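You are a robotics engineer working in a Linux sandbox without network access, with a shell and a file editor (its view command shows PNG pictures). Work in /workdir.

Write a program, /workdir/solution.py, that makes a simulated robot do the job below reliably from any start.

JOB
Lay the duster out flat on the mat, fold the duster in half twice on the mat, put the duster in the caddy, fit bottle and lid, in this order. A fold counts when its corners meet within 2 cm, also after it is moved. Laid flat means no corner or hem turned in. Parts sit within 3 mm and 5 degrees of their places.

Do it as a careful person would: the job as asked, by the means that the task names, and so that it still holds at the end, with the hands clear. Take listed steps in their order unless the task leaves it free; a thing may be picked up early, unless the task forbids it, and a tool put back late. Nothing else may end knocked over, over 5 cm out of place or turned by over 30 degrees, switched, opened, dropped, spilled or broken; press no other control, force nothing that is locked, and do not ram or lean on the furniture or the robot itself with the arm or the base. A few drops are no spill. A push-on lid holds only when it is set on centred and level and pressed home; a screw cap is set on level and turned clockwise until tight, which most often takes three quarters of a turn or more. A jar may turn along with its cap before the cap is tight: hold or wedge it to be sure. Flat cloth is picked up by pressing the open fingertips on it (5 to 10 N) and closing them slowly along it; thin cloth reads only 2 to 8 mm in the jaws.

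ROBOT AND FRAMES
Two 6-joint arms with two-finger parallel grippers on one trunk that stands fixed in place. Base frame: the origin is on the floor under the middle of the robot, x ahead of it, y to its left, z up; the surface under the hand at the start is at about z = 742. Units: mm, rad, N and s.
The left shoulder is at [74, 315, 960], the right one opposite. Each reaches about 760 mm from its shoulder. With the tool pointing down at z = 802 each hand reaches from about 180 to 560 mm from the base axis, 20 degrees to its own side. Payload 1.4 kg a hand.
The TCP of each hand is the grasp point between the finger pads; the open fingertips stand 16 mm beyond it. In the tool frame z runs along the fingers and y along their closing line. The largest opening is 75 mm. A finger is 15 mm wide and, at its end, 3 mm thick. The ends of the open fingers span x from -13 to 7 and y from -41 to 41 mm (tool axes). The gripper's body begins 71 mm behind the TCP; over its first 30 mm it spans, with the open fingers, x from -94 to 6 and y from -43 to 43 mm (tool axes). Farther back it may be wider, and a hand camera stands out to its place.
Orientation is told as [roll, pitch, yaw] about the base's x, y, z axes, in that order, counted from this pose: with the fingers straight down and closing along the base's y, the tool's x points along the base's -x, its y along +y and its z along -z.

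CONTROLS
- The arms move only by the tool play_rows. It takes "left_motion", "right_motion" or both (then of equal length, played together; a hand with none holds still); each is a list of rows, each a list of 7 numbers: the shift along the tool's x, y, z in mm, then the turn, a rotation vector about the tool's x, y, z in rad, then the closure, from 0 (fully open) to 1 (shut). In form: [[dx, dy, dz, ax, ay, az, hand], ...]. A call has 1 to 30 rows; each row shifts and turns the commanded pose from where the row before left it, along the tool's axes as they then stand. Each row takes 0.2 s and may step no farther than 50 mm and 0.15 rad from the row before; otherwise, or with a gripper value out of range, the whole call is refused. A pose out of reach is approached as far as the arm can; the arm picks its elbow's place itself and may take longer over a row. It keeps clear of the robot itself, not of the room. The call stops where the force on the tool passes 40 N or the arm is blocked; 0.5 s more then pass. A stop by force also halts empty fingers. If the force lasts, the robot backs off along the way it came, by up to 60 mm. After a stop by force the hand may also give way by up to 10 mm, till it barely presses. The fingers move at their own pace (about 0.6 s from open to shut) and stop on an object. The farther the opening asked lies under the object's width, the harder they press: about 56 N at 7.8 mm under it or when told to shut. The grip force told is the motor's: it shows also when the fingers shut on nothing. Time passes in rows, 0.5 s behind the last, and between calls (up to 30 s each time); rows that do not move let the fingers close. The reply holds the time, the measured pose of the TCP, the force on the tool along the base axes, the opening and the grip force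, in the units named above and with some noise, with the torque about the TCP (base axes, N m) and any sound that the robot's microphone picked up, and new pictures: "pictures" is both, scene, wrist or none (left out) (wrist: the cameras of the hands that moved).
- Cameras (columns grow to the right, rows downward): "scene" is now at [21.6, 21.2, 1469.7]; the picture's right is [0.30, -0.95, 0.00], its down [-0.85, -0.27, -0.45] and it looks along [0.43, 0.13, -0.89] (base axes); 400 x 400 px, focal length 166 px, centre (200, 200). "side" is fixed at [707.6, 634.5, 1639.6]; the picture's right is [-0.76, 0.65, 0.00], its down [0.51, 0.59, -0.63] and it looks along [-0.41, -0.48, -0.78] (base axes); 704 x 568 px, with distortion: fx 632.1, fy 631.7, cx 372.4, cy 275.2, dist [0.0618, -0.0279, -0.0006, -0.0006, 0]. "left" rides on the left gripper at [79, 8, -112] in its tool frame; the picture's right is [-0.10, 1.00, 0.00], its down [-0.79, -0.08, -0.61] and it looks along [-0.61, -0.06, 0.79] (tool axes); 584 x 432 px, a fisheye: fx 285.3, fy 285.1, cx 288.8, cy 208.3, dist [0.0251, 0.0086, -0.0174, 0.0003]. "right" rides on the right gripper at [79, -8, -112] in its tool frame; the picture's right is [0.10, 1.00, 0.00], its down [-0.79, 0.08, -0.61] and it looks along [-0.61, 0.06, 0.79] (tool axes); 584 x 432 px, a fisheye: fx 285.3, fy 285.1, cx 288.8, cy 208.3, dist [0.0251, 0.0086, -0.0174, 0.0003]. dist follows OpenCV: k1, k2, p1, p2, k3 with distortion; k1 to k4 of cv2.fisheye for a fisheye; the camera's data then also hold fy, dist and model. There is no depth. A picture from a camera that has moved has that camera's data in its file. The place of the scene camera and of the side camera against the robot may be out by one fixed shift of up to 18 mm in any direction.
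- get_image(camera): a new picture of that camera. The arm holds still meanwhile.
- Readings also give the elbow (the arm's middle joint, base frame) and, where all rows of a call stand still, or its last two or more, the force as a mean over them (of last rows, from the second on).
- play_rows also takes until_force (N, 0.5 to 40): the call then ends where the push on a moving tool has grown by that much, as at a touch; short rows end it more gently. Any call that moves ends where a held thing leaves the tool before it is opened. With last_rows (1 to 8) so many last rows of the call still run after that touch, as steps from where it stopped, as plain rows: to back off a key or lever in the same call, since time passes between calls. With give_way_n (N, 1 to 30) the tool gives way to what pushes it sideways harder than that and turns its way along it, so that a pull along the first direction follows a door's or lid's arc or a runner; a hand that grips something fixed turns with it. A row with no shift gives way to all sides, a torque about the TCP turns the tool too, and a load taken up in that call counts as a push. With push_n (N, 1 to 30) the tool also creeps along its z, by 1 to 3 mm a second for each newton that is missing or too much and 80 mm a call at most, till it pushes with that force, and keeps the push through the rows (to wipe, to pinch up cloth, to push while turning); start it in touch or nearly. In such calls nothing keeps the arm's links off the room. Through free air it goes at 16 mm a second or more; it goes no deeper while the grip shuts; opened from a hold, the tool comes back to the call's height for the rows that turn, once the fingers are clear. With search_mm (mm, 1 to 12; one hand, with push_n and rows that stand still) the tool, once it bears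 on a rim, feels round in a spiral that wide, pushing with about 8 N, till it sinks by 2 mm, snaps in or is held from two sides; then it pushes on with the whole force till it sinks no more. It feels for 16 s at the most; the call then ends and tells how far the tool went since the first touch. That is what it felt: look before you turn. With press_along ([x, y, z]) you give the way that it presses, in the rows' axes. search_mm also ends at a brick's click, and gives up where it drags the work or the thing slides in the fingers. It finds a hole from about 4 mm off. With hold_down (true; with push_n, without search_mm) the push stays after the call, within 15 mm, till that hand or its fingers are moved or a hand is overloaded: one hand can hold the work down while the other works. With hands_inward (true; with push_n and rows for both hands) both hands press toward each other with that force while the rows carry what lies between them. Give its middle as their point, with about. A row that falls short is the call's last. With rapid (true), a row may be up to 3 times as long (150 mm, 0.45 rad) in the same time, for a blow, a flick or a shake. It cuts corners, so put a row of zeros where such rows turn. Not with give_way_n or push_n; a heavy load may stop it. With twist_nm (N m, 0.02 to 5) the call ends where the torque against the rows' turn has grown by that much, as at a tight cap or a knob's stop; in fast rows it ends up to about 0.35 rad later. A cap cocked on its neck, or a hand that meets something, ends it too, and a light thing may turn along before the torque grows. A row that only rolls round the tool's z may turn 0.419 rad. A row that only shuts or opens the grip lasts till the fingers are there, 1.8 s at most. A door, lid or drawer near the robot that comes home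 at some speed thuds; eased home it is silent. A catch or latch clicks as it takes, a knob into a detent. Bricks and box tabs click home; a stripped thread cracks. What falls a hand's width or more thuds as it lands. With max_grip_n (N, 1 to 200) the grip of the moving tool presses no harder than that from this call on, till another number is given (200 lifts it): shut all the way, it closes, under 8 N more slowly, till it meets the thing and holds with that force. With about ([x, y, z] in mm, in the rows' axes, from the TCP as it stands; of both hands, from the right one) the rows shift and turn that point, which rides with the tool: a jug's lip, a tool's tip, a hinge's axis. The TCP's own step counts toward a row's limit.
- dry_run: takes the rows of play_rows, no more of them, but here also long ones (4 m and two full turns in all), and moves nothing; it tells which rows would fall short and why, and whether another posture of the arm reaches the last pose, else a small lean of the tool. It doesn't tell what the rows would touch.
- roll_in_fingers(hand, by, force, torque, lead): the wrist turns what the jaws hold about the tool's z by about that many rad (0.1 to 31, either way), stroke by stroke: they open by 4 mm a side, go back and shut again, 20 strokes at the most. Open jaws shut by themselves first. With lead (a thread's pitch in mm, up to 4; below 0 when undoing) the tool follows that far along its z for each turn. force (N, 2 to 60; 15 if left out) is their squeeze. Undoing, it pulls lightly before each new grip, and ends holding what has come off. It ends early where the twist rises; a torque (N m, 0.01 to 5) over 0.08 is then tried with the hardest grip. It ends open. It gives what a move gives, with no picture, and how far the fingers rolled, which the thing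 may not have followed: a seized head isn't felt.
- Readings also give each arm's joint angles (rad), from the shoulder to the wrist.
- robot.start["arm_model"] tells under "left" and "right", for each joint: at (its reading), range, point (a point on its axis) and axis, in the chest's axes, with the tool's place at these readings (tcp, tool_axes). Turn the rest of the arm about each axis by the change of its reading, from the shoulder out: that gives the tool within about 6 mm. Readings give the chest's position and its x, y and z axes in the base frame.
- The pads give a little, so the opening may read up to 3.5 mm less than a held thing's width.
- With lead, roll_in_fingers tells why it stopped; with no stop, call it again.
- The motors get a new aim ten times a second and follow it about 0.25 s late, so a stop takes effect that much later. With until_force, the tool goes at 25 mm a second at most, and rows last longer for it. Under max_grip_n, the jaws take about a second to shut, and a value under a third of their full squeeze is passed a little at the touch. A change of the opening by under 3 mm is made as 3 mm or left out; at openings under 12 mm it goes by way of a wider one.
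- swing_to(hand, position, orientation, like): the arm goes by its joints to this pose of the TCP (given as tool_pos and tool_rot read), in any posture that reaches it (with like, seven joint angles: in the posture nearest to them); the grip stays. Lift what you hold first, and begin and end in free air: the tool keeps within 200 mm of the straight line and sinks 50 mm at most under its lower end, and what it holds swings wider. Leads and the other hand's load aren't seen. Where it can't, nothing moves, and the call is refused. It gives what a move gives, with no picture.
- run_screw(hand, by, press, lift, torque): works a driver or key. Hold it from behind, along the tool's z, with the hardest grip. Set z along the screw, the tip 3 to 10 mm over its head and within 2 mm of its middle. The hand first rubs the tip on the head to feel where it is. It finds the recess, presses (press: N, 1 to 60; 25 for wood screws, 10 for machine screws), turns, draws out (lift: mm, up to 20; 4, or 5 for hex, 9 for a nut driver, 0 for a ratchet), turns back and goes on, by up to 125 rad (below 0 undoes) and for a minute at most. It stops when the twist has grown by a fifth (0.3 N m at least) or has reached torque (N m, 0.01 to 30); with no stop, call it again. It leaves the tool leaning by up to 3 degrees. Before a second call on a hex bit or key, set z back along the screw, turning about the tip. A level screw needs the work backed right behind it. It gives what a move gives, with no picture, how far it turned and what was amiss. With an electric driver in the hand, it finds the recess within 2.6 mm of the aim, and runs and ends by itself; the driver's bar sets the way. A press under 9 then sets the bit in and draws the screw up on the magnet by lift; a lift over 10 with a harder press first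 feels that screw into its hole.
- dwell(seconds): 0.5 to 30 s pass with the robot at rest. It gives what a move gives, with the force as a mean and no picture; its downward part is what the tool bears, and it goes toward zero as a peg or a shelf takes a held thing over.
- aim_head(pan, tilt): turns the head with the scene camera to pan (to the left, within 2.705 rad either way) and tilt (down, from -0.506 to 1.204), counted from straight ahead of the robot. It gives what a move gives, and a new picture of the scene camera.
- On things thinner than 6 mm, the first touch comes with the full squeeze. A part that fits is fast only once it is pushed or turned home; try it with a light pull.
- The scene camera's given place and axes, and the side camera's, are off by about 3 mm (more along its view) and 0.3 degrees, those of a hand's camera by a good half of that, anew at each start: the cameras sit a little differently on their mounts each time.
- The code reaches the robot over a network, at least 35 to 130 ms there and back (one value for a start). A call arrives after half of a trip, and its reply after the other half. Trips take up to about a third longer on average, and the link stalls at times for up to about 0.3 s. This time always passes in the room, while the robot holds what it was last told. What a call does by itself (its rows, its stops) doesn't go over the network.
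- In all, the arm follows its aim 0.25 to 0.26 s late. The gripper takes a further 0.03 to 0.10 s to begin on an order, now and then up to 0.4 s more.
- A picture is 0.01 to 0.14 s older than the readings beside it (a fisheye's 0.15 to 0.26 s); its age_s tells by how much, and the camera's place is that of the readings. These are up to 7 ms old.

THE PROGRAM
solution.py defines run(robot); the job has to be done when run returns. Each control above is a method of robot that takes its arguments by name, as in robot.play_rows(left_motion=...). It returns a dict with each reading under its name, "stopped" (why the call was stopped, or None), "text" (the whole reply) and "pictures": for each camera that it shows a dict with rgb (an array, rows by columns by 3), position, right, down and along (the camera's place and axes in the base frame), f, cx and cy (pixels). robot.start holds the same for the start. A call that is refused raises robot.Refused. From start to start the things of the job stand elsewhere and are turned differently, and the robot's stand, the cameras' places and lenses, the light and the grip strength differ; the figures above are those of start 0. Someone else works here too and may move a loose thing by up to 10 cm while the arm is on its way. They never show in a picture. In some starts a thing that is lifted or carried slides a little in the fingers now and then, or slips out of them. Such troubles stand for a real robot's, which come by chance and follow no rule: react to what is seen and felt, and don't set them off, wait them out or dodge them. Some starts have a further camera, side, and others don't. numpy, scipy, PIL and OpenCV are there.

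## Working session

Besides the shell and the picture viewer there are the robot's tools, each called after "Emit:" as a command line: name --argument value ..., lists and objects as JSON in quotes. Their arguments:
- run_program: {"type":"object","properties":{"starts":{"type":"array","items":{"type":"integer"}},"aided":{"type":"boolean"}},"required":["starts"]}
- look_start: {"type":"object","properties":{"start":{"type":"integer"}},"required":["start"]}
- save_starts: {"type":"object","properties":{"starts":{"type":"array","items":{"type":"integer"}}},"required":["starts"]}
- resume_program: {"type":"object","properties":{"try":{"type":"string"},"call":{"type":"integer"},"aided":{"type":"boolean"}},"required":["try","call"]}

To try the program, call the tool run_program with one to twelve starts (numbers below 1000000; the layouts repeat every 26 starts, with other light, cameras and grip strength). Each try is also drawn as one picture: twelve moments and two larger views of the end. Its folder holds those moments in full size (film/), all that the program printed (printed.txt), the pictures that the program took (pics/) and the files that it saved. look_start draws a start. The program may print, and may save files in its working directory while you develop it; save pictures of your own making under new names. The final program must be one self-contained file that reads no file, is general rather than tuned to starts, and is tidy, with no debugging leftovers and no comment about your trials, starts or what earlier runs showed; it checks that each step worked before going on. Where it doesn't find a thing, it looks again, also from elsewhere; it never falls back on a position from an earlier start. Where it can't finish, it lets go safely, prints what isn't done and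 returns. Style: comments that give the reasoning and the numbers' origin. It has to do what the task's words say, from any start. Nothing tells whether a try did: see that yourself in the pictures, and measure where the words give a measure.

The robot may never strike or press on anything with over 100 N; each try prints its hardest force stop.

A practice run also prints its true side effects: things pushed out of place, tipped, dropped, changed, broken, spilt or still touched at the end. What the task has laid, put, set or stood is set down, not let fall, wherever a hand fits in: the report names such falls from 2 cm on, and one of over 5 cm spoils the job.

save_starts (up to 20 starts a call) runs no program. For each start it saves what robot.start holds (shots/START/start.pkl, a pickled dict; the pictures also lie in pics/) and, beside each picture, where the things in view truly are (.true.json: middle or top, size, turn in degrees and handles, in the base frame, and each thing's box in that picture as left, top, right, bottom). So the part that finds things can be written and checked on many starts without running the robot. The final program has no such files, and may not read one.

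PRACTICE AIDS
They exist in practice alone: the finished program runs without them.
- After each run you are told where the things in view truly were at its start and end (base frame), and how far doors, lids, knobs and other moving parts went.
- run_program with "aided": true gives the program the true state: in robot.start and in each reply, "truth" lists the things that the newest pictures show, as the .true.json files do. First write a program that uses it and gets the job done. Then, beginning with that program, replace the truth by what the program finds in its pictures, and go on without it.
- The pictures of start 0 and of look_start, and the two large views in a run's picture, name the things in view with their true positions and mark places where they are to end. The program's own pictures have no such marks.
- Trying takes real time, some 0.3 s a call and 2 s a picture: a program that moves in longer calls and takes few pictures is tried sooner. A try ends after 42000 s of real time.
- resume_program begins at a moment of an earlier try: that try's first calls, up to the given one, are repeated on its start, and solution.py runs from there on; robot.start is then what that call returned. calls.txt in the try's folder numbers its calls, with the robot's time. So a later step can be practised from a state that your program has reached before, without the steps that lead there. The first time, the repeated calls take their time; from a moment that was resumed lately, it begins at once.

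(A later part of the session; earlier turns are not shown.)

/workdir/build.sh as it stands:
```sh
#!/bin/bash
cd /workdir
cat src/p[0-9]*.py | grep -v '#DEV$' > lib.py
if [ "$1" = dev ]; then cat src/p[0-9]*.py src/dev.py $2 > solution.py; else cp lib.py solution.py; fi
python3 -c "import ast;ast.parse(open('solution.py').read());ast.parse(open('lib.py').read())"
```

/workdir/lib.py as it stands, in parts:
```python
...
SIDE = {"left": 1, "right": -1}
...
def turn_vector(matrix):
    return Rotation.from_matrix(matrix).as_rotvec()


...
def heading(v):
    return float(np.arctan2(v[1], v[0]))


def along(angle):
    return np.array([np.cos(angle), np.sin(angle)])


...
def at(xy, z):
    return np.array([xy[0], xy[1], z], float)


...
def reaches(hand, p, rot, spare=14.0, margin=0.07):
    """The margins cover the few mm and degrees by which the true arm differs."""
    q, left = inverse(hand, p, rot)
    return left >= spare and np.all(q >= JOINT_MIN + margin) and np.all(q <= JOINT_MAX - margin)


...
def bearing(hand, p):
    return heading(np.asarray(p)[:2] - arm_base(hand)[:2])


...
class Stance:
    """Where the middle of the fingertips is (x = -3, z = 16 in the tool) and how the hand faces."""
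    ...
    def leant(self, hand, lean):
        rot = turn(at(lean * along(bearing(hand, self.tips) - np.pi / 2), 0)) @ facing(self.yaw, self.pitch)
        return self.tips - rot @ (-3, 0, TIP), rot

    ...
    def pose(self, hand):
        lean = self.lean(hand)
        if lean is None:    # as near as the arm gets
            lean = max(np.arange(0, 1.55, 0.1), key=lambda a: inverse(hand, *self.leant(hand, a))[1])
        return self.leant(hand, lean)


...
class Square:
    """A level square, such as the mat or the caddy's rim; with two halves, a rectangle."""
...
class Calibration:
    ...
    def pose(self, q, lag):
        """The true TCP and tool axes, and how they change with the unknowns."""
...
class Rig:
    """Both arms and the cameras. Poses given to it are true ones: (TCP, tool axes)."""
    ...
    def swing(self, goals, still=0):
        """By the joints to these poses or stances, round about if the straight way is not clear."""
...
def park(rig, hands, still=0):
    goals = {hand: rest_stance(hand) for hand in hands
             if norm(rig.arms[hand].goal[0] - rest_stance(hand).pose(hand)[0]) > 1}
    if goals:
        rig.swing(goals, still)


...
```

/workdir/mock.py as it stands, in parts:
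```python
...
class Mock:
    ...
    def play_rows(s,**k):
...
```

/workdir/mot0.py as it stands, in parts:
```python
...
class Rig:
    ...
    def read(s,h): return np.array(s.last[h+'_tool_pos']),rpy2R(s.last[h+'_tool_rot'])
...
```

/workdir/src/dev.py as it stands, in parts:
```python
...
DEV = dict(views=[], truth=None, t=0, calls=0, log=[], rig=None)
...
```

```bash
cd /workdir; cat src/p10_parts_work.py
```

```text
# ----------------------------------------------------------------------------
# Handling the bottle and the lid. A part's pose is that of the middle of its foot.
# ----------------------------------------------------------------------------

class Hold:
    """How a part sits in the jaws, from its pose and the tool's at one moment."""

    def __init__(self, tool, part):
        self.offset, self.axes = tool[1].T @ (part[0] - tool[0]), tool[1].T @ part[1]

    def part(self, tool):
        return tool[0] + tool[1] @ self.offset, tool[1] @ self.axes

    def tool(self, p, rot):
        return p - rot @ self.axes.T @ self.offset, rot @ self.axes.T


class Bottle:
    name = "bottle"
    grip_height, width, squeeze = 68.0, 32.0, 25.0     # by its body; gently, as it may be thin plastic
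    radius, step = 16.0, 0.15                          # round, so any turn will do
    rim, hover, tilt, shy, dip, press = WELL_Z, 35.0, 0.24, 4.0, 5.0, 6.0

    @staticmethod
    def find(view, mat):
        return find_bottle(view)

    @staticmethod
    def find_near(view, pose):
        return find_bottle(view)

    @staticmethod
    def boxes(p, rot):
        axis = rot[:, 2]
        return {"bottle": (Square(p + 52 * axis, heading(axis), (20 + 34 * norm(axis[:2]), 20)), p[2] + 18 + 88 * axis[2])}

    @staticmethod
    def seat(caddy):
        return at(well_of(caddy), FLOOR_Z), turn(caddy.yaw * UP)

    @staticmethod
    def leads(caddy):
        """The side of the foot that goes in first: toward the caddy, which leans the hand back."""
        return [-caddy.axes[0]]

    @staticmethod
    def in_hand(view, pose):
        """It may have slid in the jaws, or swung about the line that they close along."""
        (p, rot), side = pose, view.tool[1][:, 1]
        ahead, match = np.cross(side, UP), BottleMatch(view, view.cyan(), p + 40 * rot[:, 2])

        def moved(x):
            swing = turn(x[3] * side)
            return view.tool[0] + swing @ (p - view.tool[0]) + x[0] * ahead + x[1] * side + x[2] * UP, swing @ rot

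        x, value = climb(lambda x: match(moved(x)[0], moved(x)[1][:, 2]) - 0.002 * norm(x * (0, 0, 1, 60)),
                         np.zeros(4), (1.5, 1.5, 1.5, 0.02))
        say('in hand', x * (1, 1, 1, 57), value) #DEV
        return moved(x) if value > 0.45 else pose

    @staticmethod
    def caddy_under(view, pose, caddy):
        """The caddy as the picture shows it past the bottle; so bottle and well are measured alike."""
        hidden = view.covered.astype(np.uint8)
        for hull, _ in bottle_bands(view, pose[0], pose[1][:, 2]):
            cv2.fillConvexPoly(hidden, np.round(hull).astype(np.int32), 1)
        view.covered = cv2.dilate(hidden, np.ones((9, 9))) > 0
        lines = CaddyMatch(view)
        first = max((np.r_[caddy.centre + (a, b), caddy.yaw] for a in range(-8, 9) for b in range(-8, 9)), key=lines)
        place, value = climb(lambda xy: lines(np.r_[xy, caddy.yaw]), first[:2], (0.5, 0.5), 3)
        say('well', place - caddy.centre, value) #DEV
        if value < 0.12:    # a third of what its rims give
            raise Failed("the caddy is no longer where it was")
        return Square(place, caddy.yaw, RIM_HALF)

    @staticmethod
    def is_home(view, caddy):
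        """The well hides its foot, so its shoulder tells: over the well, and not as high as if it stood on the rim."""
        foot = Bottle.seat(caddy)[0]
        match = BottleMatch(view, view.cyan(), foot + 60 * UP)
        low, high = (climb(lambda xy: match(at(foot[:2] + xy, z)) - 0.01 * norm(xy), (0, 0), (3, 3), 3)
                     for z in (FLOOR_Z, WELL_Z))
        say('home', *low, *high) #DEV
        return low[1] > max(0.3, high[1]) and norm(low[0]) < 10


class Lid:
    name = "lid"
    grip_height, width, squeeze = PLATE + KNOB, 33.0, 200.0     # by the disc of its knob
    radius, step = 140.0, np.pi / 2
    rim, hover, tilt, shy, dip, press = RIM_Z, 65.0, 0.055, 8.0, 2.0, 18.0
    find = staticmethod(find_lid)

    @staticmethod
    def find_near(view, pose):
        return lid_near(view, pose, (20, 20, 2, 0.01, 0.01, 0.3))

    @staticmethod
    def boxes(p, rot):
        top = p[2] + 140 * norm(rot[:2, 2])
        return {"lid": (Square(p, heading(rot[:, 0]), LID_HALF), top + PLATE + 2), "knob": (Square(p, 0, 17), p[2] + 42)}

    @staticmethod
    def seat(caddy):
        return at(caddy.centre, RIM_Z - LIP), turn(caddy.yaw * UP)

    @staticmethod
    def leads(caddy):
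        """The corner that goes in first is at the well's side, so the lid comes down clear of the bottle."""
        return [unit(caddy.axes[0] + side * caddy.axes[1]) for side in (1, -1)]

    @staticmethod
    def in_hand(view, pose):
        lid = lid_near(view, pose, (4, 4, 3, 0.05, 0.05, 0.05)) or pose
        say('in hand', lid[0] - pose[0], 57 * turn_vector(lid[1] @ pose[1].T)) #DEV
        return lid

    @staticmethod
    def caddy_under(view, pose, caddy):
        return caddy    # the lid hides it

    @staticmethod
    def is_home(view, caddy):
        """A lip that rests on the rim lifts the lid by 8 mm, or tilts it by 2.4 degrees and lifts it by 4."""
        foot = Lid.seat(caddy)[0]
        lid = lid_near(view, Lid.seat(caddy), (20, 20, 6, 0.04, 0.04, 0.3))
        say('home', *((lid[0] - foot, 57 * lid[1][:2, 2]) if lid else ())) #DEV
        return lid is not None and norm((lid[0] - foot)[:2]) < 20 and abs(lid[0][2] - foot[2]) < 3.5 and norm(lid[1][:2, 2]) < 0.02


def search(rig, name, finder, places):
    """Looks at one place after another, each with the nearer hand, until the finder finds the thing."""
    views = []
    for place in places:
        hand = "left" if place.centre[1] > 0 else "right"
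        park(rig, [OTHER[hand]])
        try:
            views += look_at(rig, [hand], spread_over(place, 770), 220 + 1.2 * place.half.max(), unlike=views[-2:])
        except Knocked:
            raise
        except Failed:
            continue
        found = finder(views[-1], place)
        if found is not None:
            return found
    raise Failed("the %s was not found" % name)


def table_places(rig, side):
    """Regions that cover the table within reach, those on one side of the mat first."""
    beside = [(-10, 370), (150, 330), (60, 500), (-80, 300)]
    places = [(x, side * y) for x, y in beside] + [(0, 100), (0, -100)] + [(x, -side * y) for x, y in beside]
    return [Square(rig.mat.place(place), rig.mat.yaw, 160) for place in places]


def note_caddy(rig, caddy):
    rig.caddy = caddy
    rig.room["caddy"] = Square(caddy.centre, caddy.yaw, RIM_HALF + 3), RIM_Z + 2
    rig.room["well"] = Square(well_of(caddy), caddy.yaw, 21), WELL_Z + 2


def locate_caddy(rig):
    """First where it was last seen, then anywhere on the table."""
    known = rig.caddy
    places = [Square(known.centre, 0, 130)] * 2 if known else []
    note_caddy(rig, search(rig, "caddy", lambda view, place: find_caddy(view, place, known), places + table_places(rig, -1)))


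def locate(rig, part):
    """The part's pose: first where it was last seen or let go of, then anywhere on the table."""
    last = rig.room.get(part.name)
    places = [Square(last[0].centre, 0, part.radius + more) for more in (50, 130)] if last else []
    side = 1 if last is None or last[0].centre[1] > 0 else -1
    p, rot = search(rig, part.name, lambda view, _: part.find(view, rig.mat), places + table_places(rig, side))
    if stands(p, rot):
        p[2] = MAT_Z if rig.mat.outside(p) < 0 else TABLE_Z
    rig.room.update(part.boxes(p, rot))
    return p, rot


def stands(p, rot):
    return p[2] < MAT_Z + 6 and rot[2, 2] > 0.99


def take_stock(rig):
    """Finds the things round the mat, so that hands and duster keep off them."""
    locate(rig, Lid)
    bottle = rig.mat.local(locate(rig, Bottle)[0])
    locate_caddy(rig)
    del rig.room["things"]
    mat = rig.mat
    rig.room.update(leaflet_boxes(mat, max(MAT_HALF, bottle[0] + 16)))
    # The lid may lie partly on the mat, and the duster could sweep the bottle over.
    left = np.clip(min(mat.local(rig.room["lid"][0].corners())[:, 1].min() - 8, bottle[1] - 45), DUSTER / 2, MAT_HALF)
    rig.floor = Square(mat.place((0, (left - MAT_HALF) / 2)), mat.yaw, (MAT_HALF, (left + MAT_HALF) / 2))


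def backed(pose, distance):
    return pose[0] - distance * pose[1][:, 2], pose[1]


class Transfer:
    """One hand's way of taking a part from one pose to another; `grasp` is None if there is none."""

    def __init__(self, rig, hand, part, source, target):
        self.rig, self.hand, self.part, self.source = rig, hand, part, source
        self.own = {name: rig.room.pop(name) for name in part.boxes(*source) if name in rig.room}
        self.height = self.clear_height(source[0], target[0])
        self.grasp, self.target = self.plan(target)
        rig.room.update(self.own)
        self.hold = None

    def clear_height(self, a, b):
        """It is carried low, but over whatever stands in its way."""
        way = np.linspace(a, b, 40)
        tops = [top for name, (box, top) in self.rig.room.items()
                if "leaflet" not in name and box.distance(way).min() < self.part.radius + 15]
        return max([MAT_Z] + tops) + 18 + 0.06 * self.part.radius

    def grasps(self):
        """Poses of the tool at the part, those with the least forward swing first."""
        p, rot = self.source
        axis = rot[:, 2]
        point = p + self.part.grip_height * axis
        if axis[2] < 0.5:   # a bottle on its side; the fingertips stay clear of the table
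            return [(point + 4 * UP, facing(heading(axis) + back, pitch))
                    for pitch in sorted(np.arange(-0.8, 0.81, 0.1), key=abs) for back in (0, np.pi)]
        lean, home = turn(np.cross(UP, axis)), bearing(self.hand, p)
        return [(point, lean @ facing(home + yaw, pitch))
                for pitch in np.arange(0, 1.3, 0.05) for yaw in sorted(np.arange(-0.9, 0.91, 0.15), key=abs)]

    def workable(self, pose, rise):
        return all(reaches(self.hand, *other, spare=22) for other in (pose, (pose[0] + rise * UP, pose[1]), backed(pose, 80))) \
            and self.rig.room_gap(balls(self.hand, inverse(self.hand, *pose)[0])) > 0

    def plan(self, target):
        """The first grasp with which the hand can also set the part at the target, turned in one of the ways it fits."""
        def twist(pose):
            return abs(wrap(heading(pose[1][:, 1]) - np.pi / 2 - bearing(self.hand, pose[0])))

        rise = max(self.height, self.part.rim + 35) - target[0][2]
        for grasp in self.grasps():
            if self.workable(grasp, max(self.height - self.source[0][2], 20)):
                hold = Hold(grasp, self.source)
                ends = [hold.tool(target[0], turn(angle * UP) @ target[1]) for angle in np.arange(0, 6.28, self.part.step)]
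                for end in sorted(ends, key=twist):
                    if (twist(end) < 0.9 or self.source[1][2, 2] < 0.5) and self.workable(end, rise):
                        return grasp, hold.part(end)
        return None, None

    def carry(self, *legs, still=0):
        """Each leg is the part's place and axes, the mm to a row, and maybe a force that it bears with."""
        arm = self.rig.arms[self.hand]
        (p, rot), commands = self.hold.part(arm.goal), []
        for to_p, to_rot, step, *force in legs:
            spin = turn_vector(to_rot @ rot.T)
            count = int(np.ceil(max(norm(to_p - p) / step, norm(spin) / np.clip(step / 100, 0.03, 0.1), 1)))
            for share in np.arange(1, count + 1) / count:
                pose = self.hold.tool(p + share * (to_p - p), turn(share * spin) @ rot)
                commands.append((arm.pushing(pose, sum(force, np.zeros(3)), self.hold.offset), arm.closure))
            p, rot = to_p, to_rot
        try:
            self.rig.play({self.hand: commands}, still)
        finally:
            lost = arm.width < self.part.width - 12
            if lost:
                self.rig.room.update(self.part.boxes(at(self.hold.part(arm.pose())[0], MAT_Z), np.eye(3)))
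                self.hold = None
        if lost:
            raise Failed("the %s slipped out of the jaws" % self.part.name)

    def pick(self):
        """Someone may have moved the part while the arm was on its way, so the hand looks again from close by."""
        rig, hand, part, arm = self.rig, self.hand, self.part, self.rig.arms[self.hand]
        park(rig, [OTHER[hand]])
        arm.closure, arm.grip = 0.0, None
        rig.swing({hand: backed(self.grasp, 80)}, still=3)
        seen = part.find_near(rig.look(hand), self.source)
        if seen is None or norm((seen[0] - self.source[0])[:2]) > 20 or seen[1][:, 2] @ self.source[1][:, 2] < 0.95:
            raise Failed("the %s is no longer where it was" % part.name)
        shift = at(seen[0] - self.source[0], 0)
        grasp, self.source = (self.grasp[0] + shift, self.grasp[1]), (self.source[0] + shift, seen[1])
        rig.follow({hand: [backed(grasp, distance) for distance in (60, 40, 22, 10, 0)]}, still=1)
        rig.settle([hand], within=1.0, tries=2)
        rig.grip({hand: part.width + 10})
        rig.grip({hand: 0}, still=1, max_grip_n=part.squeeze)
        say('picked', part.name, hand, shift, arm.width, 'pitch', float(np.arccos(-grasp[1][2, 2]))) #DEV
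        if abs(arm.width - part.width) > 10:
            self.release()
            raise Failed("the jaws missed the %s" % part.name)
        self.hold = Hold(arm.pose(), self.source)
        for name in self.own:
            del rig.room[name]

    def bring(self, p, rot, low):
        """Up, across and down to this height over a place; there a picture shows how the part now sits in the jaws."""
        here, axes = self.hold.part(self.rig.arms[self.hand].goal)
        height = max(self.clear_height(here, p), here[2] + 15 * (self.source[0][2] > MAT_Z + 6), low)
        self.carry((at(here, height), axes, 18), (at(p, height), rot, 35), (at(p, low), rot, 18), still=2)
        view = self.rig.look(self.hand, learn=False)
        self.hold = Hold(view.tool, self.part.in_hand(view, self.hold.part(view.tool)))
        return view

    def release(self):
        rig, hand = self.rig, self.hand
        rig.grip({hand: self.part.width + 8}, still=1, max_grip_n=200)
        self.hold = None
        rig.grip({hand: self.part.width + 28})
        rig.follow({hand: [backed(rig.arms[hand].goal, distance) for distance in (10, 25, 50, 80)]}, still=2)

    def set_down(self, p, rot):
        self.bring(p, rot, p[2] + 18)
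        self.carry((p + 8 * UP, rot, 6), still=1)
        self.rig.settle([self.hand], tries=1)
        self.carry((p - 4 * UP, rot, 3), still=1)    # the soft arm takes up the 4 mm
        self.rig.room.update(self.part.boxes(p, rot))
        self.release()

    def fit(self):
        """Fits the part, and tells whether it sits in its place.

        The arm is good to 3 mm and the gap is about 1 mm. So the part goes in tilted and short of
        its place, slides 8 mm (about 1 N on the soft wrist) against the wall at its low side, and is righted."""
        rig, hand, part, arm = self.rig, self.hand, self.part, self.rig.arms[self.hand]
        rot = self.target[1]
        for attempt in range(3):
            view = self.bring(part.seat(rig.caddy)[0], rot, part.rim + part.hover)
            note_caddy(rig, part.caddy_under(view, self.hold.part(view.tool), rig.caddy))
            p, leads = part.seat(rig.caddy)[0], part.leads(rig.caddy)
            lead = at(leads[attempt % len(leads)], 0)
            tilted, mouth = turn(part.tilt * np.cross(UP, lead)) @ rot, at(p, part.rim)
            short, low = mouth - part.shy * lead, -part.dip * UP
            self.carry((short + 14 * UP, tilted, 15), still=1)
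            rig.settle([hand], within=1.0, tries=2)
            say('over', self.hold.part(arm.pose())[0] - short) #DEV
            self.carry((short + low, tilted, 3), still=1) #DEV
            say('dipped', self.hold.part(arm.pose())[0] - short) #DEV
            self.carry((short + low, tilted, 3), (mouth + 8 * lead + low - UP, tilted, 2),
                       (mouth + 6 * lead + low - 4 * UP, rot, 2), (mouth - 18 * UP, rot, 3), still=2)
            say('eased', self.hold.part(arm.pose())[0] - mouth, arm.force) #DEV
            if self.hold.part(arm.pose())[0][2] > part.rim - 5:
                dev_part(rig, hand, part) #DEV
                continue
            self.carry((p, rot, 6), (p, rot, 6, -part.press / 2 * UP), (p, rot, 6, -part.press * UP), still=2)
            say('pressed', self.hold.part(arm.pose())[0] - p, arm.force, arm.width) #DEV
            self.carry((p, rot, 6), still=1)
            dev_part(rig, hand, part) #DEV
            # The light caddy may have given way a little.
            note_caddy(rig, Square(rig.caddy.centre + (self.hold.part(arm.pose())[0] - p)[:2], rig.caddy.yaw, RIM_HALF))
            rig.room.update(part.boxes(*part.seat(rig.caddy)))
            self.release()
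            return part.is_home(rig.look(hand), rig.caddy) or is_fitted(rig, part)
        self.set_down(*self.source)
        return False


def is_fitted(rig, part):
    views = look_at(rig, ["right"], spread_over(Square(part.seat(rig.caddy)[0], 0, part.radius + 20), 800), 300)
    return part.is_home(views[0], rig.caddy)


def staging(rig, part, pose):
    """A hand's way of standing the part on the mat, at a place from which the right one can fit it."""
    seat = part.seat(rig.caddy)
    places = [rig.floor.nearest((x, y), min(part.radius, LID_HALF) + 15) for x in range(300, 601, 50) for y in range(-100, 151, 50)]
    others = [box for name, (box, _) in rig.room.items() if name not in part.boxes(*pose)]
    for place in sorted({tuple(np.round(p)) for p in places}, key=lambda p: norm(np.subtract(p, (380, 0))))[:12]:
        if min(box.distance(place) for box in others) > part.radius + 10:
            for hand in SIDE:
                transfer = Transfer(rig, hand, part, pose, (at(place, MAT_Z), seat[1]))
                if transfer.grasp is not None and Transfer(rig, "right", part, transfer.target, seat).grasp is not None:
                    return transfer
    raise Failed("the %s is out of reach" % part.name)


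def fit_part(rig, part):
    """Only the left hand reaches the part and only the right one the caddy, so it goes by way of the mat."""
    for _ in range(10):
        transfer = None
        try:
            pose = locate(rig, part)
            if stands(*pose) and Transfer(rig, "right", part, pose, part.seat(rig.caddy)).grasp is not None:
                locate_caddy(rig)
                transfer = Transfer(rig, "right", part, pose, part.seat(rig.caddy))
            if transfer is None or transfer.grasp is None:
                transfer = staging(rig, part, pose)
                transfer.pick()
                transfer.set_down(*transfer.target)
            else:
                transfer.pick()
                if transfer.fit():
                    return
        except Failed as failure:
            print("while fitting the %s: %s" % (part.name, failure))
            say('FAILED', failure) #DEV
            if transfer is not None and transfer.hold is not None:
                put_back(transfer)
            retreat(rig)
    raise Failed("the %s is not fitted" % part.name)


def put_back(transfer):
    try:
        transfer.set_down(*transfer.source)
    except Failed as failure:
        print("while putting the %s back: %s" % (transfer.part.name, failure))
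```

```bash
cd /workdir; cat src/p05_parts_sight.py; cat mock.py
```

```text
# ----------------------------------------------------------------------------
# Seeing the caddy, its lid and the bottle (sizes measured in the hands' pictures)
# ----------------------------------------------------------------------------

RIM_Z, RIM_HALF, FLOOR_Z = 795.0, 96.3, 744.0       # the caddy; its walls are 3 mm thick
WELL_Z, WELL_RADIUS, WELL_OFFSET = 775.0, 18.6, 125.7
LID_HALF = 99.0
PLATE, LIP, KNOB = 12.0, 8.0, 25.0      # plate's top and underside over the lid's foot; knob's disc over the plate
# The bottle from the foot up: (height, radius) of the rings of each band, and whether it is cyan.
BOTTLE_BANDS = [([(0, 15.6), (33, 15.6)], 1), ([(33, 15.6), (77, 15.6)], 0),
                ([(77, 15.6), (84, 14), (91, 9.5)], 1), ([(91, 9.5), (104, 9.5)], 0)]


def climb(score, x, steps, halvings=4):
    """The nearest maximum of a score, by ever smaller steps."""
    x, best = np.array(x, float), score(x)
    for size in 0.5 ** np.arange(halvings):
        for _ in range(12):
            value, trial = max(((score(x + move), x + move) for move in size * np.vstack([np.diag(steps), -np.diag(steps)])),
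                               key=lambda pair: pair[0])
            if value <= best:
                break
            best, x = value, trial
    return x, best


def in_sight(view, uv):
    return view.inside(uv) & (sample(view.covered.view(np.uint8), uv) == 0)


def well_of(caddy):
    """The caddy's yaw points at its well."""
    return caddy.place((WELL_OFFSET, 0))


class CaddyMatch:
    """Compares a picture's thin bright lines with the rims of a caddy and its well at a given x, y and yaw."""

    SIDES = [RIM_HALF * (np.outer(np.linspace(-0.9, 0.9, 25), along(a + np.pi / 2)) + along(a))
             for a in np.arange(4) * np.pi / 2]
    RING = (WELL_OFFSET, 0) + WELL_RADIUS * along(np.linspace(0, 2 * np.pi, 36, endpoint=False)).T

    def __init__(self, view, ring=True):
        self.view, self.ring, self.ridges = view, ring, np.minimum(view.ridges(), 0.25)

    def lines(self, x):
        """How bright the four sides and the ring are where they show, and how much of each shows."""
        found = []
        for line, z in [(side, RIM_Z) for side in self.SIDES] + [(self.RING, WELL_Z)] * self.ring:
            uv = self.view.project(np.c_[Square(x[:2], x[2], 0).place(line), np.full(len(line), z)])
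            seen = in_sight(self.view, uv)
            found.append((np.sum(sample(self.ridges, uv) * seen) / (seen.sum() + 1), seen.mean()))
        return np.array(found).T

    def __call__(self, x):
        bright, seen = self.lines(x)
        return bright @ seen


def find_caddy(view, region, known=None):
    """The caddy within a region, or None. Once it is known which side has the well, the bottle may hide that."""
    match, reach = CaddyMatch(view, ring=known is None), region.half.max() + 130
    cells = np.arange(-reach, reach, 2.0)
    grid = np.stack(np.meshgrid(region.centre[0] + cells, region.centre[1] + cells, [RIM_Z], indexing="ij"), -1)[:, :, 0]
    uv = view.project(grid).reshape(len(cells), len(cells), 2)
    level = cv2.GaussianBlur(np.maximum(sample(match.ridges, uv), 0) * in_sight(view, uv), (0, 0), 1.0)
    guesses = []
    for yaw in np.arange(0, np.pi / 2, 0.04):
        frame = np.zeros((141, 141), np.float32)
        corners = Square((70, 70), yaw, RIM_HALF / 2).corners()
        cv2.polylines(frame, [np.round(corners[:, ::-1] * 16).astype(np.int32)], True, 1.0, shift=4)
        fit = cv2.filter2D(level, -1, frame / frame.sum(), borderType=cv2.BORDER_CONSTANT)
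        guesses.append((fit.max(), *grid.reshape(-1, 3)[fit.argmax(), :2], yaw))
    for _, *guess in sorted(guesses, reverse=True)[:3]:
        x = climb(match, guess, (1.5, 1.5, 0.015), 2)[0]
        turns = [x + (0, 0, k * np.pi / 2) for k in range(4)]
        x = max(turns, key=match if known is None else lambda x: np.cos(x[2] - known.yaw))
        x = climb(match, x, (0.6, 0.6, 0.006))[0]
        bright, seen = match.lines(x)
        if np.sum(seen[:4] > 0.4) >= 3 and np.all(seen[4:] > 0.4) and bright[seen > 0.4].min() > 0.05:
            return Square(x[:2], wrap(x[2]), RIM_HALF)
    return None


def red_edges(view):
    """For each red thing, the free points of its outline to a fraction of a pixel, with their normals."""
    for part in blobs(view.red(), 1500):
        uv, normal = outline(part)
        ok = in_sight(view, uv + 4 * normal)
        if ok.sum() > 60:
            yield sharpen_edge(view.smooth[..., 1] - view.smooth[..., 0], uv[ok], normal[ok]), normal[ok]


def fit_lid(view, uv, foot, rot, doubt):
    """The pose of a lid whose plate's edges pass through these pixels, near the given pose; or None.

    `doubt` is how far that may be out: along x, y and z, then about them."""
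    rays = view.rays(uv) @ view.rot.T

    def on_plate(x):
        axes = turn(x[3:]) @ rot
        eye, d = (view.p - foot - x[:3]) @ axes - PLATE * UP, rays @ axes
        return eye[:2] - d[:, :2] * (eye[2] / np.minimum(d[:, 2], -0.05))[:, None]

    plate, x = Square((0, 0), 0, LID_HALF), np.zeros(6)
    for scale in (4.0, 0.6):
        # Some 300 edge points err together, so the doubt weighs as if they were a few.
        x = least_squares(lambda x: np.r_[np.arctan(plate.outside(on_plate(x)) / scale) * scale, 1.5 * x / doubt],
                          x, x_scale=doubt).x
    near = np.abs(plate.outside(on_plate(x))) < 2
    sides = np.bincount(plate.side_of(on_plate(x))[near], minlength=4)
    return (foot + x[:3], turn(x[3:]) @ rot) if near.mean() > 0.7 and np.sum(sides > 12) >= 3 else None


def lid_near(view, pose, doubt):
    """The pose of a lid that lies close to the given one, or None."""
    return next(filter(None, (fit_lid(view, uv, *pose, np.array(doubt)) for uv, _ in red_edges(view))), None)


def find_lid(view, mat):
    """The pose of the lid's foot, or None. It mostly lies level on the table, but may have come to rest on the caddy.

    What looks like it beyond the mat is a picture on the leaflet."""
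    loose = 20, 20, 25, 0.25, 0.25, 0.3
    for z, doubt in ((TABLE_Z + 1, (20, 20, 2, 0.01, 0.01, 0.3)), (RIM_Z - LIP, loose), (765, loose)):
        for uv, normal in red_edges(view):
            points = view.on_plane(uv, z + PLATE)[:, :2]
            way = view.on_plane(uv + np.c_[-normal[:, 1], normal[:, 0]], z + PLATE)[:, :2] - points
            frame = Square((0, 0), np.angle(np.sum(np.exp(4j * np.arctan2(way[:, 1], way[:, 0])))) / 4, 0)
            low, high = np.percentile(frame.local(points), [2, 98], axis=0)
            # Where a side is hidden, only the opposite one tells the middle.
            for x in (low[0] + LID_HALF, high[0] - LID_HALF):
                for y in (low[1] + LID_HALF, high[1] - LID_HALF):
                    lid = fit_lid(view, uv, at(frame.place((x, y)), z), turn(frame.yaw * UP), np.array(doubt))
                    if lid and TABLE_Z - 8 < lid[0][2] < 850 and lid[1][2, 2] > 0.8 and mat.local(lid[0])[0] < MAT_HALF:
                        return lid
    return None


def bottle_bands(view, foot, axis):
    """The outline of each band of a bottle in the picture, from back to front, and whether it is cyan."""
    across = unit(np.cross(axis, (0.3, 0.2, 0.9)))
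    circle = along(np.linspace(0, 2 * np.pi, 24, endpoint=False)).T @ [across, np.cross(axis, across)]
    for rings, cyan in BOTTLE_BANDS[::1 if (view.p - foot) @ axis > 52 else -1]:
        uv = view.project([foot + height * axis + radius * circle for height, radius in rings])
        yield cv2.convexHull(uv.astype(np.float32))[:, 0], cyan


class BottleMatch:
    """Compares a picture's cyan with that of a bottle drawn at a given foot and axis."""

    FINE = 3    # drawing cells to a pixel

    def __init__(self, view, cyan, around, reach=75):
        middle, size = view.project(around)[0], int(view.focal[0] * reach / norm(around - view.p))
        self.view, self.corner = view, np.round(middle) - size
        cells = np.arange(2 * size * self.FINE) / self.FINE
        uv = np.stack(np.meshgrid(self.corner[0] + cells, self.corner[1] + cells), -1)
        self.seen = in_sight(view, uv).astype(np.float32)
        self.cyan = (sample(cyan, uv) * self.seen).astype(np.float32)

    def __call__(self, foot, axis=UP):
        """0 to 1: the overlap of the two as a share of their union."""
        drawn = np.zeros_like(self.cyan)
        for hull, cyan in bottle_bands(self.view, foot, axis):
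            cv2.fillConvexPoly(drawn, np.round((hull - self.corner) * self.FINE * 16).astype(np.int32), float(cyan), shift=4)
        drawn *= self.seen
        return float(np.minimum(drawn, self.cyan).sum() / (np.maximum(drawn, self.cyan).sum() + 100))


def lying(middle, angle):
    """The pose of a bottle that lies with its middle here and its cap toward this heading."""
    rot = turn(angle * UP) @ turn([0, np.pi / 2, 0])
    return at(middle, MAT_Z + 15) - 52 * rot[:, 2], rot


def find_bottle(view):
    """The pose of the bottle's foot, or None. It mostly stands, but may have fallen over.

    Each cyan patch is tried as its shoulder and as its foot."""
    cyan, best = view.cyan(), (0.5, None)
    patches = [np.argwhere(part).mean(0)[::-1] for part in blobs((cyan > 0.5) & ~view.covered, 25)[:8]]
    for patch in patches:
        for height in (82, 16):
            foot = at(view.on_plane(patch, TABLE_Z + 1 + height)[0], TABLE_Z + 1)
            if norm(foot - view.p) < 800:
                match = BottleMatch(view, cyan, foot + 52 * UP)
                xy, value = climb(lambda xy: match(at(xy, foot[2])), foot[:2], (4, 4))
                best = max(best, (value, (at(xy, foot[2]), np.eye(3))), key=lambda b: b[0])
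    for patch in patches[:3] if best[0] < 0.75 else []:
        base = view.on_plane(patch, MAT_Z + 15)[0]
        if norm(base - view.p) < 800:
            match = BottleMatch(view, cyan, base, 110)

            def score(x):
                foot, rot = lying(x[:2], x[2])
                return match(foot, rot[:, 2])

            first = max((np.r_[base[:2] + 36 * along(angle), angle] for angle in np.arange(0, 2 * np.pi, 0.2)), key=score)
            x, value = climb(score, first, (3, 3, 0.08))
            best = max(best, (value - 0.05, lying(x[:2], x[2])), key=lambda b: b[0])
    return best[1]
"""Kinematic stand-in for smoke tests: python3 mock.py START"""
import sys,os,pickle,json,glob,runpy,numpy as np,cv2
from scipy.spatial.transform import Rotation
import lib
from lib import *
class Refused(Exception): pass
class Mock:
    Refused=Refused
    def __init__(s,n):
        s.start=pickle.load(open(f'/workdir/shots/{n}/start.pkl','rb')); s.t=0; s.T={}
        for f in glob.glob(f'/workdir/shots/{n}/pics/*.true.json'):
            j=json.load(open(f)); j=j if isinstance(j,list) else [v for v in j.values() if isinstance(v,list)][0]
            for t in j: s.T[t['name']+('T' if 'top' in t else '')]=t
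        s.start['truth']=list(s.T.values()); s.mat=Square(s.T['matT']['top'],0,210)
        s.pose={h:(np.array(s.start[h+'_tool_pos']),Rotation.from_euler('xyz',s.start[h+'_tool_rot']).as_matrix()@FINGERS_DOWN) for h in SIDE}
        s.w={h:75. for h in SIDE}; s.held={h:False for h in SIDE}; s.scene=s.start['pictures']['scene']; s.k=0
        c=np.array(s.T['duster']['centre'][:2]); w=s.mat.nearest((430,0),165)
        s.shapes=[c+np.array([(-60,-60),(10,-110),(60,-30),(50,70),(-10,100),(-60,40)]),
                  w+np.array([(150,-150),(150,150),(-20,60),(-150,-150)]), w+np.array([(150,-150),(150,150),(-80,150),(-150,60),(-150,-150)]),
                  w+np.array([(150,-150),(150,150),(-150,150),(-150,-150)]), w+np.array([(0,-150),(0,150),(-150,150),(-150,-150)]),w+np.array([(0,-150),(0,0),(-150,0),(-150,-150)]),w+np.array([(0,0),(0,1),(1,0)])]
        s.poly=s.shapes[0]; s.part={}
    def reply(s,**k):
        r=dict(t=s.t,stopped=None,text='',pictures={},truth=list(s.T.values()))
        for h in SIDE:
            p,R=s.pose[h]; r[h+'_tool_pos']=p.tolist(); r[h+'_tool_rot']=Rotation.from_matrix(R@FINGERS_DOWN).as_euler('xyz').tolist(); r[h+'_width']=s.w[h]; r[h+'_force']=[0,0,0]
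        if all(s.held.values()) and s.pose['left'][0][2]>1000:
            d=s.pose['left'][0]-s.pose['right'][0]; over=max(norm(d)-275,0)/2
            for h in SIDE: r[h+'_tool_pos']=(s.pose[h][0]-SIDE[h]*unit(d)*over).tolist()
        r.update(k); return r
    def play_rows(s,**k):
        for h in SIDE:
            rows=k.get(h+'_motion')
            if not rows: continue
            assert len(rows)<=30
            for r in rows:
                assert norm(r[:3])<=50 and norm(r[3:6])<=.15 and 0<=r[6]<=1,r
                p,R=s.pose[h]; s.pose[h]=p+R@r[:3],R@turn(r[3:6]); w=75*(1-r[6])
                if w<1 and s.w[h]>2 and p[2]<790: s.held[h]=True
                if w>5 and s.held[h]:
                    s.held[h]=False
                    if not any(s.held.values()): s.k=min(s.k+1,len(s.shapes)-1); s.poly=s.shapes[s.k]
                s.w[h]=max(w,1.6*s.held[h])
                for n,hz,ww in (('polish bottle',16,31),('caddy lid',17,32)):
                    c=np.array(s.T[n]['centre'])+hz*UP
                    if w<ww and (s.part.get(h)==n or norm(c-s.pose[h][0])<14):
                        s.part[h]=n; s.w[h]=ww; s.held[h]=False; s.T[n]['centre']=(s.pose[h][0]-hz*UP).tolist()
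                    elif s.part.get(h)==n: s.part[h]=None; s.T[n]['centre'][2]=742+(52 if hz==16 else 20)
            n=len(rows)
        s.t+=.2*n+.6
        if sum(s.held.values())==1 and s.k==0 and s.t>0:
            h=[h for h in SIDE if s.held[h]][0]; p=s.pose[h][0][:2]; d=unit(s.mat.centre+(0,0)-p); e=np.array([-d[1],d[0]])
            if abs(s.mat.local(p)[1])>170: s.poly=np.array([p,p+d*260+e*75,p+d*390,p+d*290-e*50])
        return s.reply()
    def render(s,pic,hand=None):
        pic=dict(pic); v=View(pic); H,W=v.rgb.shape[:2]; uv=np.stack(np.meshgrid(np.arange(W),np.arange(H)),-1)
        P=v.on_plane(uv.reshape(-1,2),742); im=np.full((H*W,3),(150,155,160),np.float32)
        o=s.mat.outside(P); a=np.clip(.5-o/1.5,0,1)[:,None]; im=im*(1-a)+a*np.array((50,90,150))
        m=np.zeros((2000,2000),np.uint8); cv2.fillPoly(m,[np.round((s.poly+(0,400))*2).astype(np.int32)[:,::-1].copy()],1)
        P=v.on_plane(uv.reshape(-1,2),744); I=np.clip(np.round((P[:,:2]+(0,400))*2),0,1999).astype(int); im[m[I[:,0],I[:,1]]>0]=(200,180,40)
        im=im.reshape(H,W,3)
        if hand: im[behind_gripper(uv,s.w[hand])]=40
        pic['rgb']=im.astype(np.uint8); return pic
    def get_image(s,camera):
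        if camera=='side': raise Refused()
        if camera=='scene': return s.reply(pictures={'scene':s.render(s.scene)})
        pic=dict(s.start['pictures'][camera]); off,M=hand_camera(camera); p,R=s.pose[camera]; A=R@M
        pic.update(position=p+R@off,right=A[:,0],down=A[:,1],along=A[:,2])
        return s.reply(pictures={camera:s.render(pic,camera)})
    def dwell(s,seconds): s.t+=seconds; return s.reply()
    def aim_head(s,pan,tilt):
        A=turn(pan*UP)@turn([0,tilt,0])@np.array([[0,0,1],[-1,0,0],[0,-1,0]]); s.scene=dict(s.scene,right=A[:,0],down=A[:,1],along=A[:,2]); s.t+=1
        return s.get_image('scene')
if __name__=='__main__':
    n=int(sys.argv[1]); d=f'/tmp/mock_start{n}'; os.system(f'rm -rf {d}; mkdir {d}'); m=Mock(n); os.chdir(d)
    G={'__name__':'sol'}; exec(compile(open('/workdir/solution.py').read(),'/workdir/solution.py','exec'),G)
    def fake(n,hz):
        def f(view,*a,**k):
            t=m.T[n]; return at(t['centre'],741 if t['centre'][2]<800 else t['centre'][2]-hz), turn(np.radians(t['yaw'])*UP)
        return f
    for P,n,hz in ((G['Lid'],'caddy lid',20),(G['Bottle'],'polish bottle',52)):
        P.find=P.find_near=staticmethod(fake(n,hz)); P.is_home=staticmethod(lambda *a:True); P.caddy_under=staticmethod(lambda v,p,c:c)
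    G['find_caddy']=lambda *a:G['Square'](m.T['caddyT']['top'],np.radians(m.T['caddyT']['yaw']+90),96.3)
    G['run'](m); print(sys.argv[1],'ended',m.t)
```

```bash
cd /workdir; cat > e7.py <<'EOF'
def P(*a):
    with open('dev.txt','a') as f: f.write(' '.join(str(x) for x in a)+'\n')
def show(tag,r):
    P('====',tag,[k for k in r if k not in('pictures',)]); P(r['text'])
def rows_to(arm,poses,c=0.):
    out=[]; cur=arm.sent
    for p,R in poses:
        out.append([float(v) for v in [*(cur[1].T@(p-cur[0])),*turn_vector(cur[1].T@R),c]]); cur=(p,R)
    return out
def run(robot):
    rig=Rig(robot); v=DEV['var']
    rig.mat=Square((450,50),0,210); rig.room={}
    for a in rig.arms.values(): a.calibration.mean[:]=0
    park(rig,SIDE,still=2)
    L,R=rig.arms['left'],rig.arms['right']
    if v==0:
        # out of reach
        rig.swing({'left':Stance((450,300,900),0)},still=2)
        P('sent',L.sent[0],'read',L.read[0])
        r=robot.dry_run(left_motion=[[-40,0,0,0,0,0,0]]*8); show('dry reach',r)
        r=robot.play_rows(left_motion=[[-40,0,0,0,0,0,0]]*8); show('reach',r)
        r=robot.play_rows(left_motion=[[0,0,0,0,0,0,0]]*3); show('still',r)
        r=robot.play_rows(left_motion=[[40,0,0,0,0,0,0]]*3+[[0,0,0,0,0,0,0]]*2); show('back 120',r)
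        # out and back in one call
        r=robot.play_rows(left_motion=[[-40,0,0,0,0,0,0]]*6+[[40,0,0,0,0,0,0]]*6+[[0,0,0,0,0,0,0]]*2); show('out and back',r)
        r=robot.swing_to(hand='left',position=[400,300,900],orientation=[0,0,0]); show('swing',r)
        r=robot.play_rows(left_motion=[[0,0,0,0,0,0,0]]*3); show('still',r)
        r=robot.play_rows(left_motion=[[0,0,-20,0,0,0,0]]+[[0,0,0,0,0,0,0]]*2); show('up20',r)
        r=robot.swing_to(hand='left',position=[400,200,900],orientation=[0,0,0]); 
        r=robot.swing_to(hand='right',position=[400,-200,900],orientation=[0,0,0]); show('swing2',r)
        a=[[0,-20,0,0,0,0,0]]*10; b=[[0,20,0,0,0,0,0]]*10
        try: r=robot.dry_run(left_motion=a,right_motion=b); show('dry together',r)
        except robot.Refused as e: P('refused',e)
        r=robot.play_rows(left_motion=a,right_motion=b); show('together',r)
        r=robot.play_rows(left_motion=b[:5]+[[0]*7]*2,right_motion=a[:5]+[[0]*7]*2); show('apart 100 each',r)
        r=robot.swing_to(hand='left',position=[300,200,900],orientation=[0,0,0]); 
        r=robot.play_rows(left_motion=[[20,0,0,0,0,0,0]]*12); show('toward trunk',r)
    else:
        # two-hand poses: how near may the hands come?
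        rng=np.random.default_rng(v); data=[]; t0=time.time()
        for k in range(260):
            if v==1:
                x=rng.uniform(250,520); y=rng.uniform(-60,120); z=rng.choice([745,760,850,900]); pit=rng.uniform(0,.7); tw=rng.choice([0,0,.4,-.4,.78,-.78])
                d=along(np.pi/2+tw); mk=lambda w:{h:Stance(at(np.array([x,y])+s*d*w/2,z),heading(-s*d),pit).leant(h,0) for h,s in SIDE.items()}
            elif v==2:
                x=rng.uniform(200,560); y=rng.uniform(-80,140); z=rng.uniform(745,1060); tw=rng.uniform(-.9,.9); d=along(np.pi/2+tw)
                yw={h:bearing(h,(x,y))+rng.uniform(-1.7,1.7) for h in SIDE}; pit={h:rng.uniform(-.3,.5) for h in SIDE}
                mk=lambda w:{h:Stance(at(np.array([x,y])+s*d*w/2,z),yw[h],pit[h]).pose(h) for h,s in SIDE.items()}
            else:
                y=rng.uniform(-60,100); z=rng.uniform(750,1060); w=rng.uniform(250,330)
                yw={h:-s*rng.choice([np.pi/2,rng.uniform(-.5,2)]) for h,s in SIDE.items()}
                mk=lambda u:{h:Stance((u-20,y+s*w/2,z),yw[h],0).pose(h) for h,s in SIDE.items()}
            ws=np.r_[np.linspace(420,40,27)] if v<3 else np.linspace(420,100,27)
            poses=[mk(w_) for w_ in ws]
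            ok=[all(reaches(h,*p[h],spare=5,margin=.02) for h in SIDE) for p in poses]
            if sum(ok)<12: continue
            poses=[p for p,o in zip(poses,ok) if o]; ws=ws[np.array(ok)]
            try: r=robot.dry_run(**{h+'_motion':rows_to(rig.arms[h],[p[h] for p in poses]) for h in SIDE})
            except robot.Refused as e: P('refused',e); continue
            data.append((ws,poses,{k_:x_ for k_,x_ in r.items() if k_!='pictures'}))
            if len(data)<4: show('dry',r)
            if time.time()-t0>400: break
        pickle.dump(data,open('dry.pkl','wb')); P(len(data),time.time()-t0)
EOF
./build.sh dev e7.py
```

```text
(no output)
```

Emit:
run_program --starts '[0,1,2,3]' --aided true

```text
start 0: the program ran to its end; ended at 25 s after 17 calls; force stops 0; side effects: none; picture: runs/012_start0/film.png
truly, at the start (base frame, mm): duster middle [467.0, 121.0, 766.0], its own corners [[461.0, 108.0, 743.0], [478.0, 26.0, 743.0], [466.0, 182.0, 780.0], [530.0, 202.0, 743.0]], 20% lying open; mat top [380.0, 100.0, 742.0], turned -90.0 degrees; caddy top [340.0, -245.0, 744.0], turned -90.0 degrees; polish bottle middle [534.0, 366.0, 792.0], turned 109.0 degrees; caddy lid middle [282.0, 457.0, 760.0], turned -96.0 degrees; caddy middle [364.0, -245.0, 767.0], turned -90.0 degrees
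truly, at the end (base frame, mm): duster middle [467.0, 121.0, 766.0], its own corners [[461.0, 108.0, 743.0], [478.0, 26.0, 743.0], [466.0, 182.0, 780.0], [530.0, 202.0, 743.0]], 20% lying open; mat top [380.0, 100.0, 742.0], turned -90.0 degrees; caddy top [340.0, -245.0, 744.0], turned -90.0 degrees; polish bottle middle [534.0, 366.0, 792.0], turned 109.0 degrees; caddy lid middle [282.0, 457.0, 760.0], turned -96.0 degrees; caddy middle [364.0, -245.0, 767.0], turned -90.0 degrees

start 1: the program ran to its end; ended at 24 s after 198 calls; force stops 0; side effects: none; picture: runs/012_start1/film.png
truly, at the start (base frame, mm): duster middle [525.0, 111.0, 762.0], its own corners [[526.0, 112.0, 743.0], [572.0, 33.0, 743.0], [507.0, 166.0, 758.0], [540.0, 235.0, 744.0]], 23% lying open; mat top [480.0, 100.0, 742.0], turned -90.0 degrees; caddy top [440.0, -245.0, 744.0], turned -90.0 degrees; polish bottle middle [554.0, 347.0, 792.0], turned 99.0 degrees; caddy lid middle [420.0, 531.0, 760.0], turned -156.0 degrees; caddy middle [464.0, -245.0, 767.0], turned -90.0 degrees
truly, at the end (base frame, mm): duster middle [525.0, 111.0, 762.0], its own corners [[526.0, 112.0, 743.0], [572.0, 33.0, 743.0], [507.0, 166.0, 758.0], [540.0, 235.0, 744.0]], 23% lying open; mat top [480.0, 100.0, 742.0], turned -90.0 degrees; caddy top [440.0, -245.0, 744.0], turned -90.0 degrees; polish bottle middle [554.0, 347.0, 792.0], turned 99.0 degrees; caddy lid middle [420.0, 531.0, 760.0], turned -156.0 degrees; caddy middle [464.0, -245.0, 767.0], turned -90.0 degrees

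start 2: the program ran to its end; ended at 24 s after 258 calls; force stops 0; side effects: none; picture: runs/012_start2/film.png
truly, at the start (base frame, mm): duster middle [542.0, 91.0, 765.0], its own corners [[535.0, 91.0, 743.0], [545.0, -10.0, 750.0], [521.0, 119.0, 774.0], [565.0, 200.0, 744.0]], 22% lying open; mat top [480.0, 100.0, 742.0], turned -90.0 degrees; caddy top [440.0, -245.0, 744.0], turned -90.0 degrees; polish bottle middle [553.0, 457.0, 792.0], turned -142.0 degrees; caddy lid middle [397.0, 516.0, 760.0], turned -178.0 degrees; caddy middle [464.0, -245.0, 767.0], turned -90.0 degrees
truly, at the end (base frame, mm): duster middle [542.0, 91.0, 765.0], its own corners [[535.0, 91.0, 743.0], [545.0, -10.0, 750.0], [521.0, 119.0, 774.0], [565.0, 200.0, 744.0]], 22% lying open; mat top [480.0, 100.0, 742.0], turned -90.0 degrees; caddy top [440.0, -245.0, 744.0], turned -90.0 degrees; polish bottle middle [553.0, 457.0, 792.0], turned -142.0 degrees; caddy lid middle [397.0, 516.0, 760.0], turned -178.0 degrees; caddy middle [464.0, -245.0, 767.0], turned -90.0 degrees

start 3: the program ran to its end; ended at 51 s after 261 calls; force stops 0; side effects: none; picture: runs/012_start3/film.png
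truly, at the start (base frame, mm): duster middle [386.0, -31.0, 763.0], its own corners [[382.0, -41.0, 743.0], [383.0, -110.0, 750.0], [350.0, 10.0, 779.0], [417.0, 42.0, 743.0]], 21% lying open; mat top [380.0, -50.0, 742.0], turned -90.0 degrees; caddy top [340.0, -395.0, 744.0], turned -90.0 degrees; polish bottle middle [560.0, 243.0, 792.0], turned -115.0 degrees; caddy lid middle [325.0, 324.0, 760.0], turned -91.0 degrees; caddy middle [364.0, -395.0, 767.0], turned -90.0 degrees
truly, at the end (base frame, mm): duster middle [386.0, -31.0, 763.0], its own corners [[382.0, -41.0, 743.0], [383.0, -110.0, 750.0], [350.0, 10.0, 779.0], [417.0, 42.0, 743.0]], 21% lying open; mat top [380.0, -50.0, 742.0], turned -90.0 degrees; caddy top [340.0, -395.0, 744.0], turned -90.0 degrees; polish bottle middle [560.0, 243.0, 792.0], turned -115.0 degrees; caddy lid middle [325.0, 324.0, 760.0], turned -91.0 degrees; caddy middle [364.0, -395.0, 767.0], turned -90.0 degrees
```

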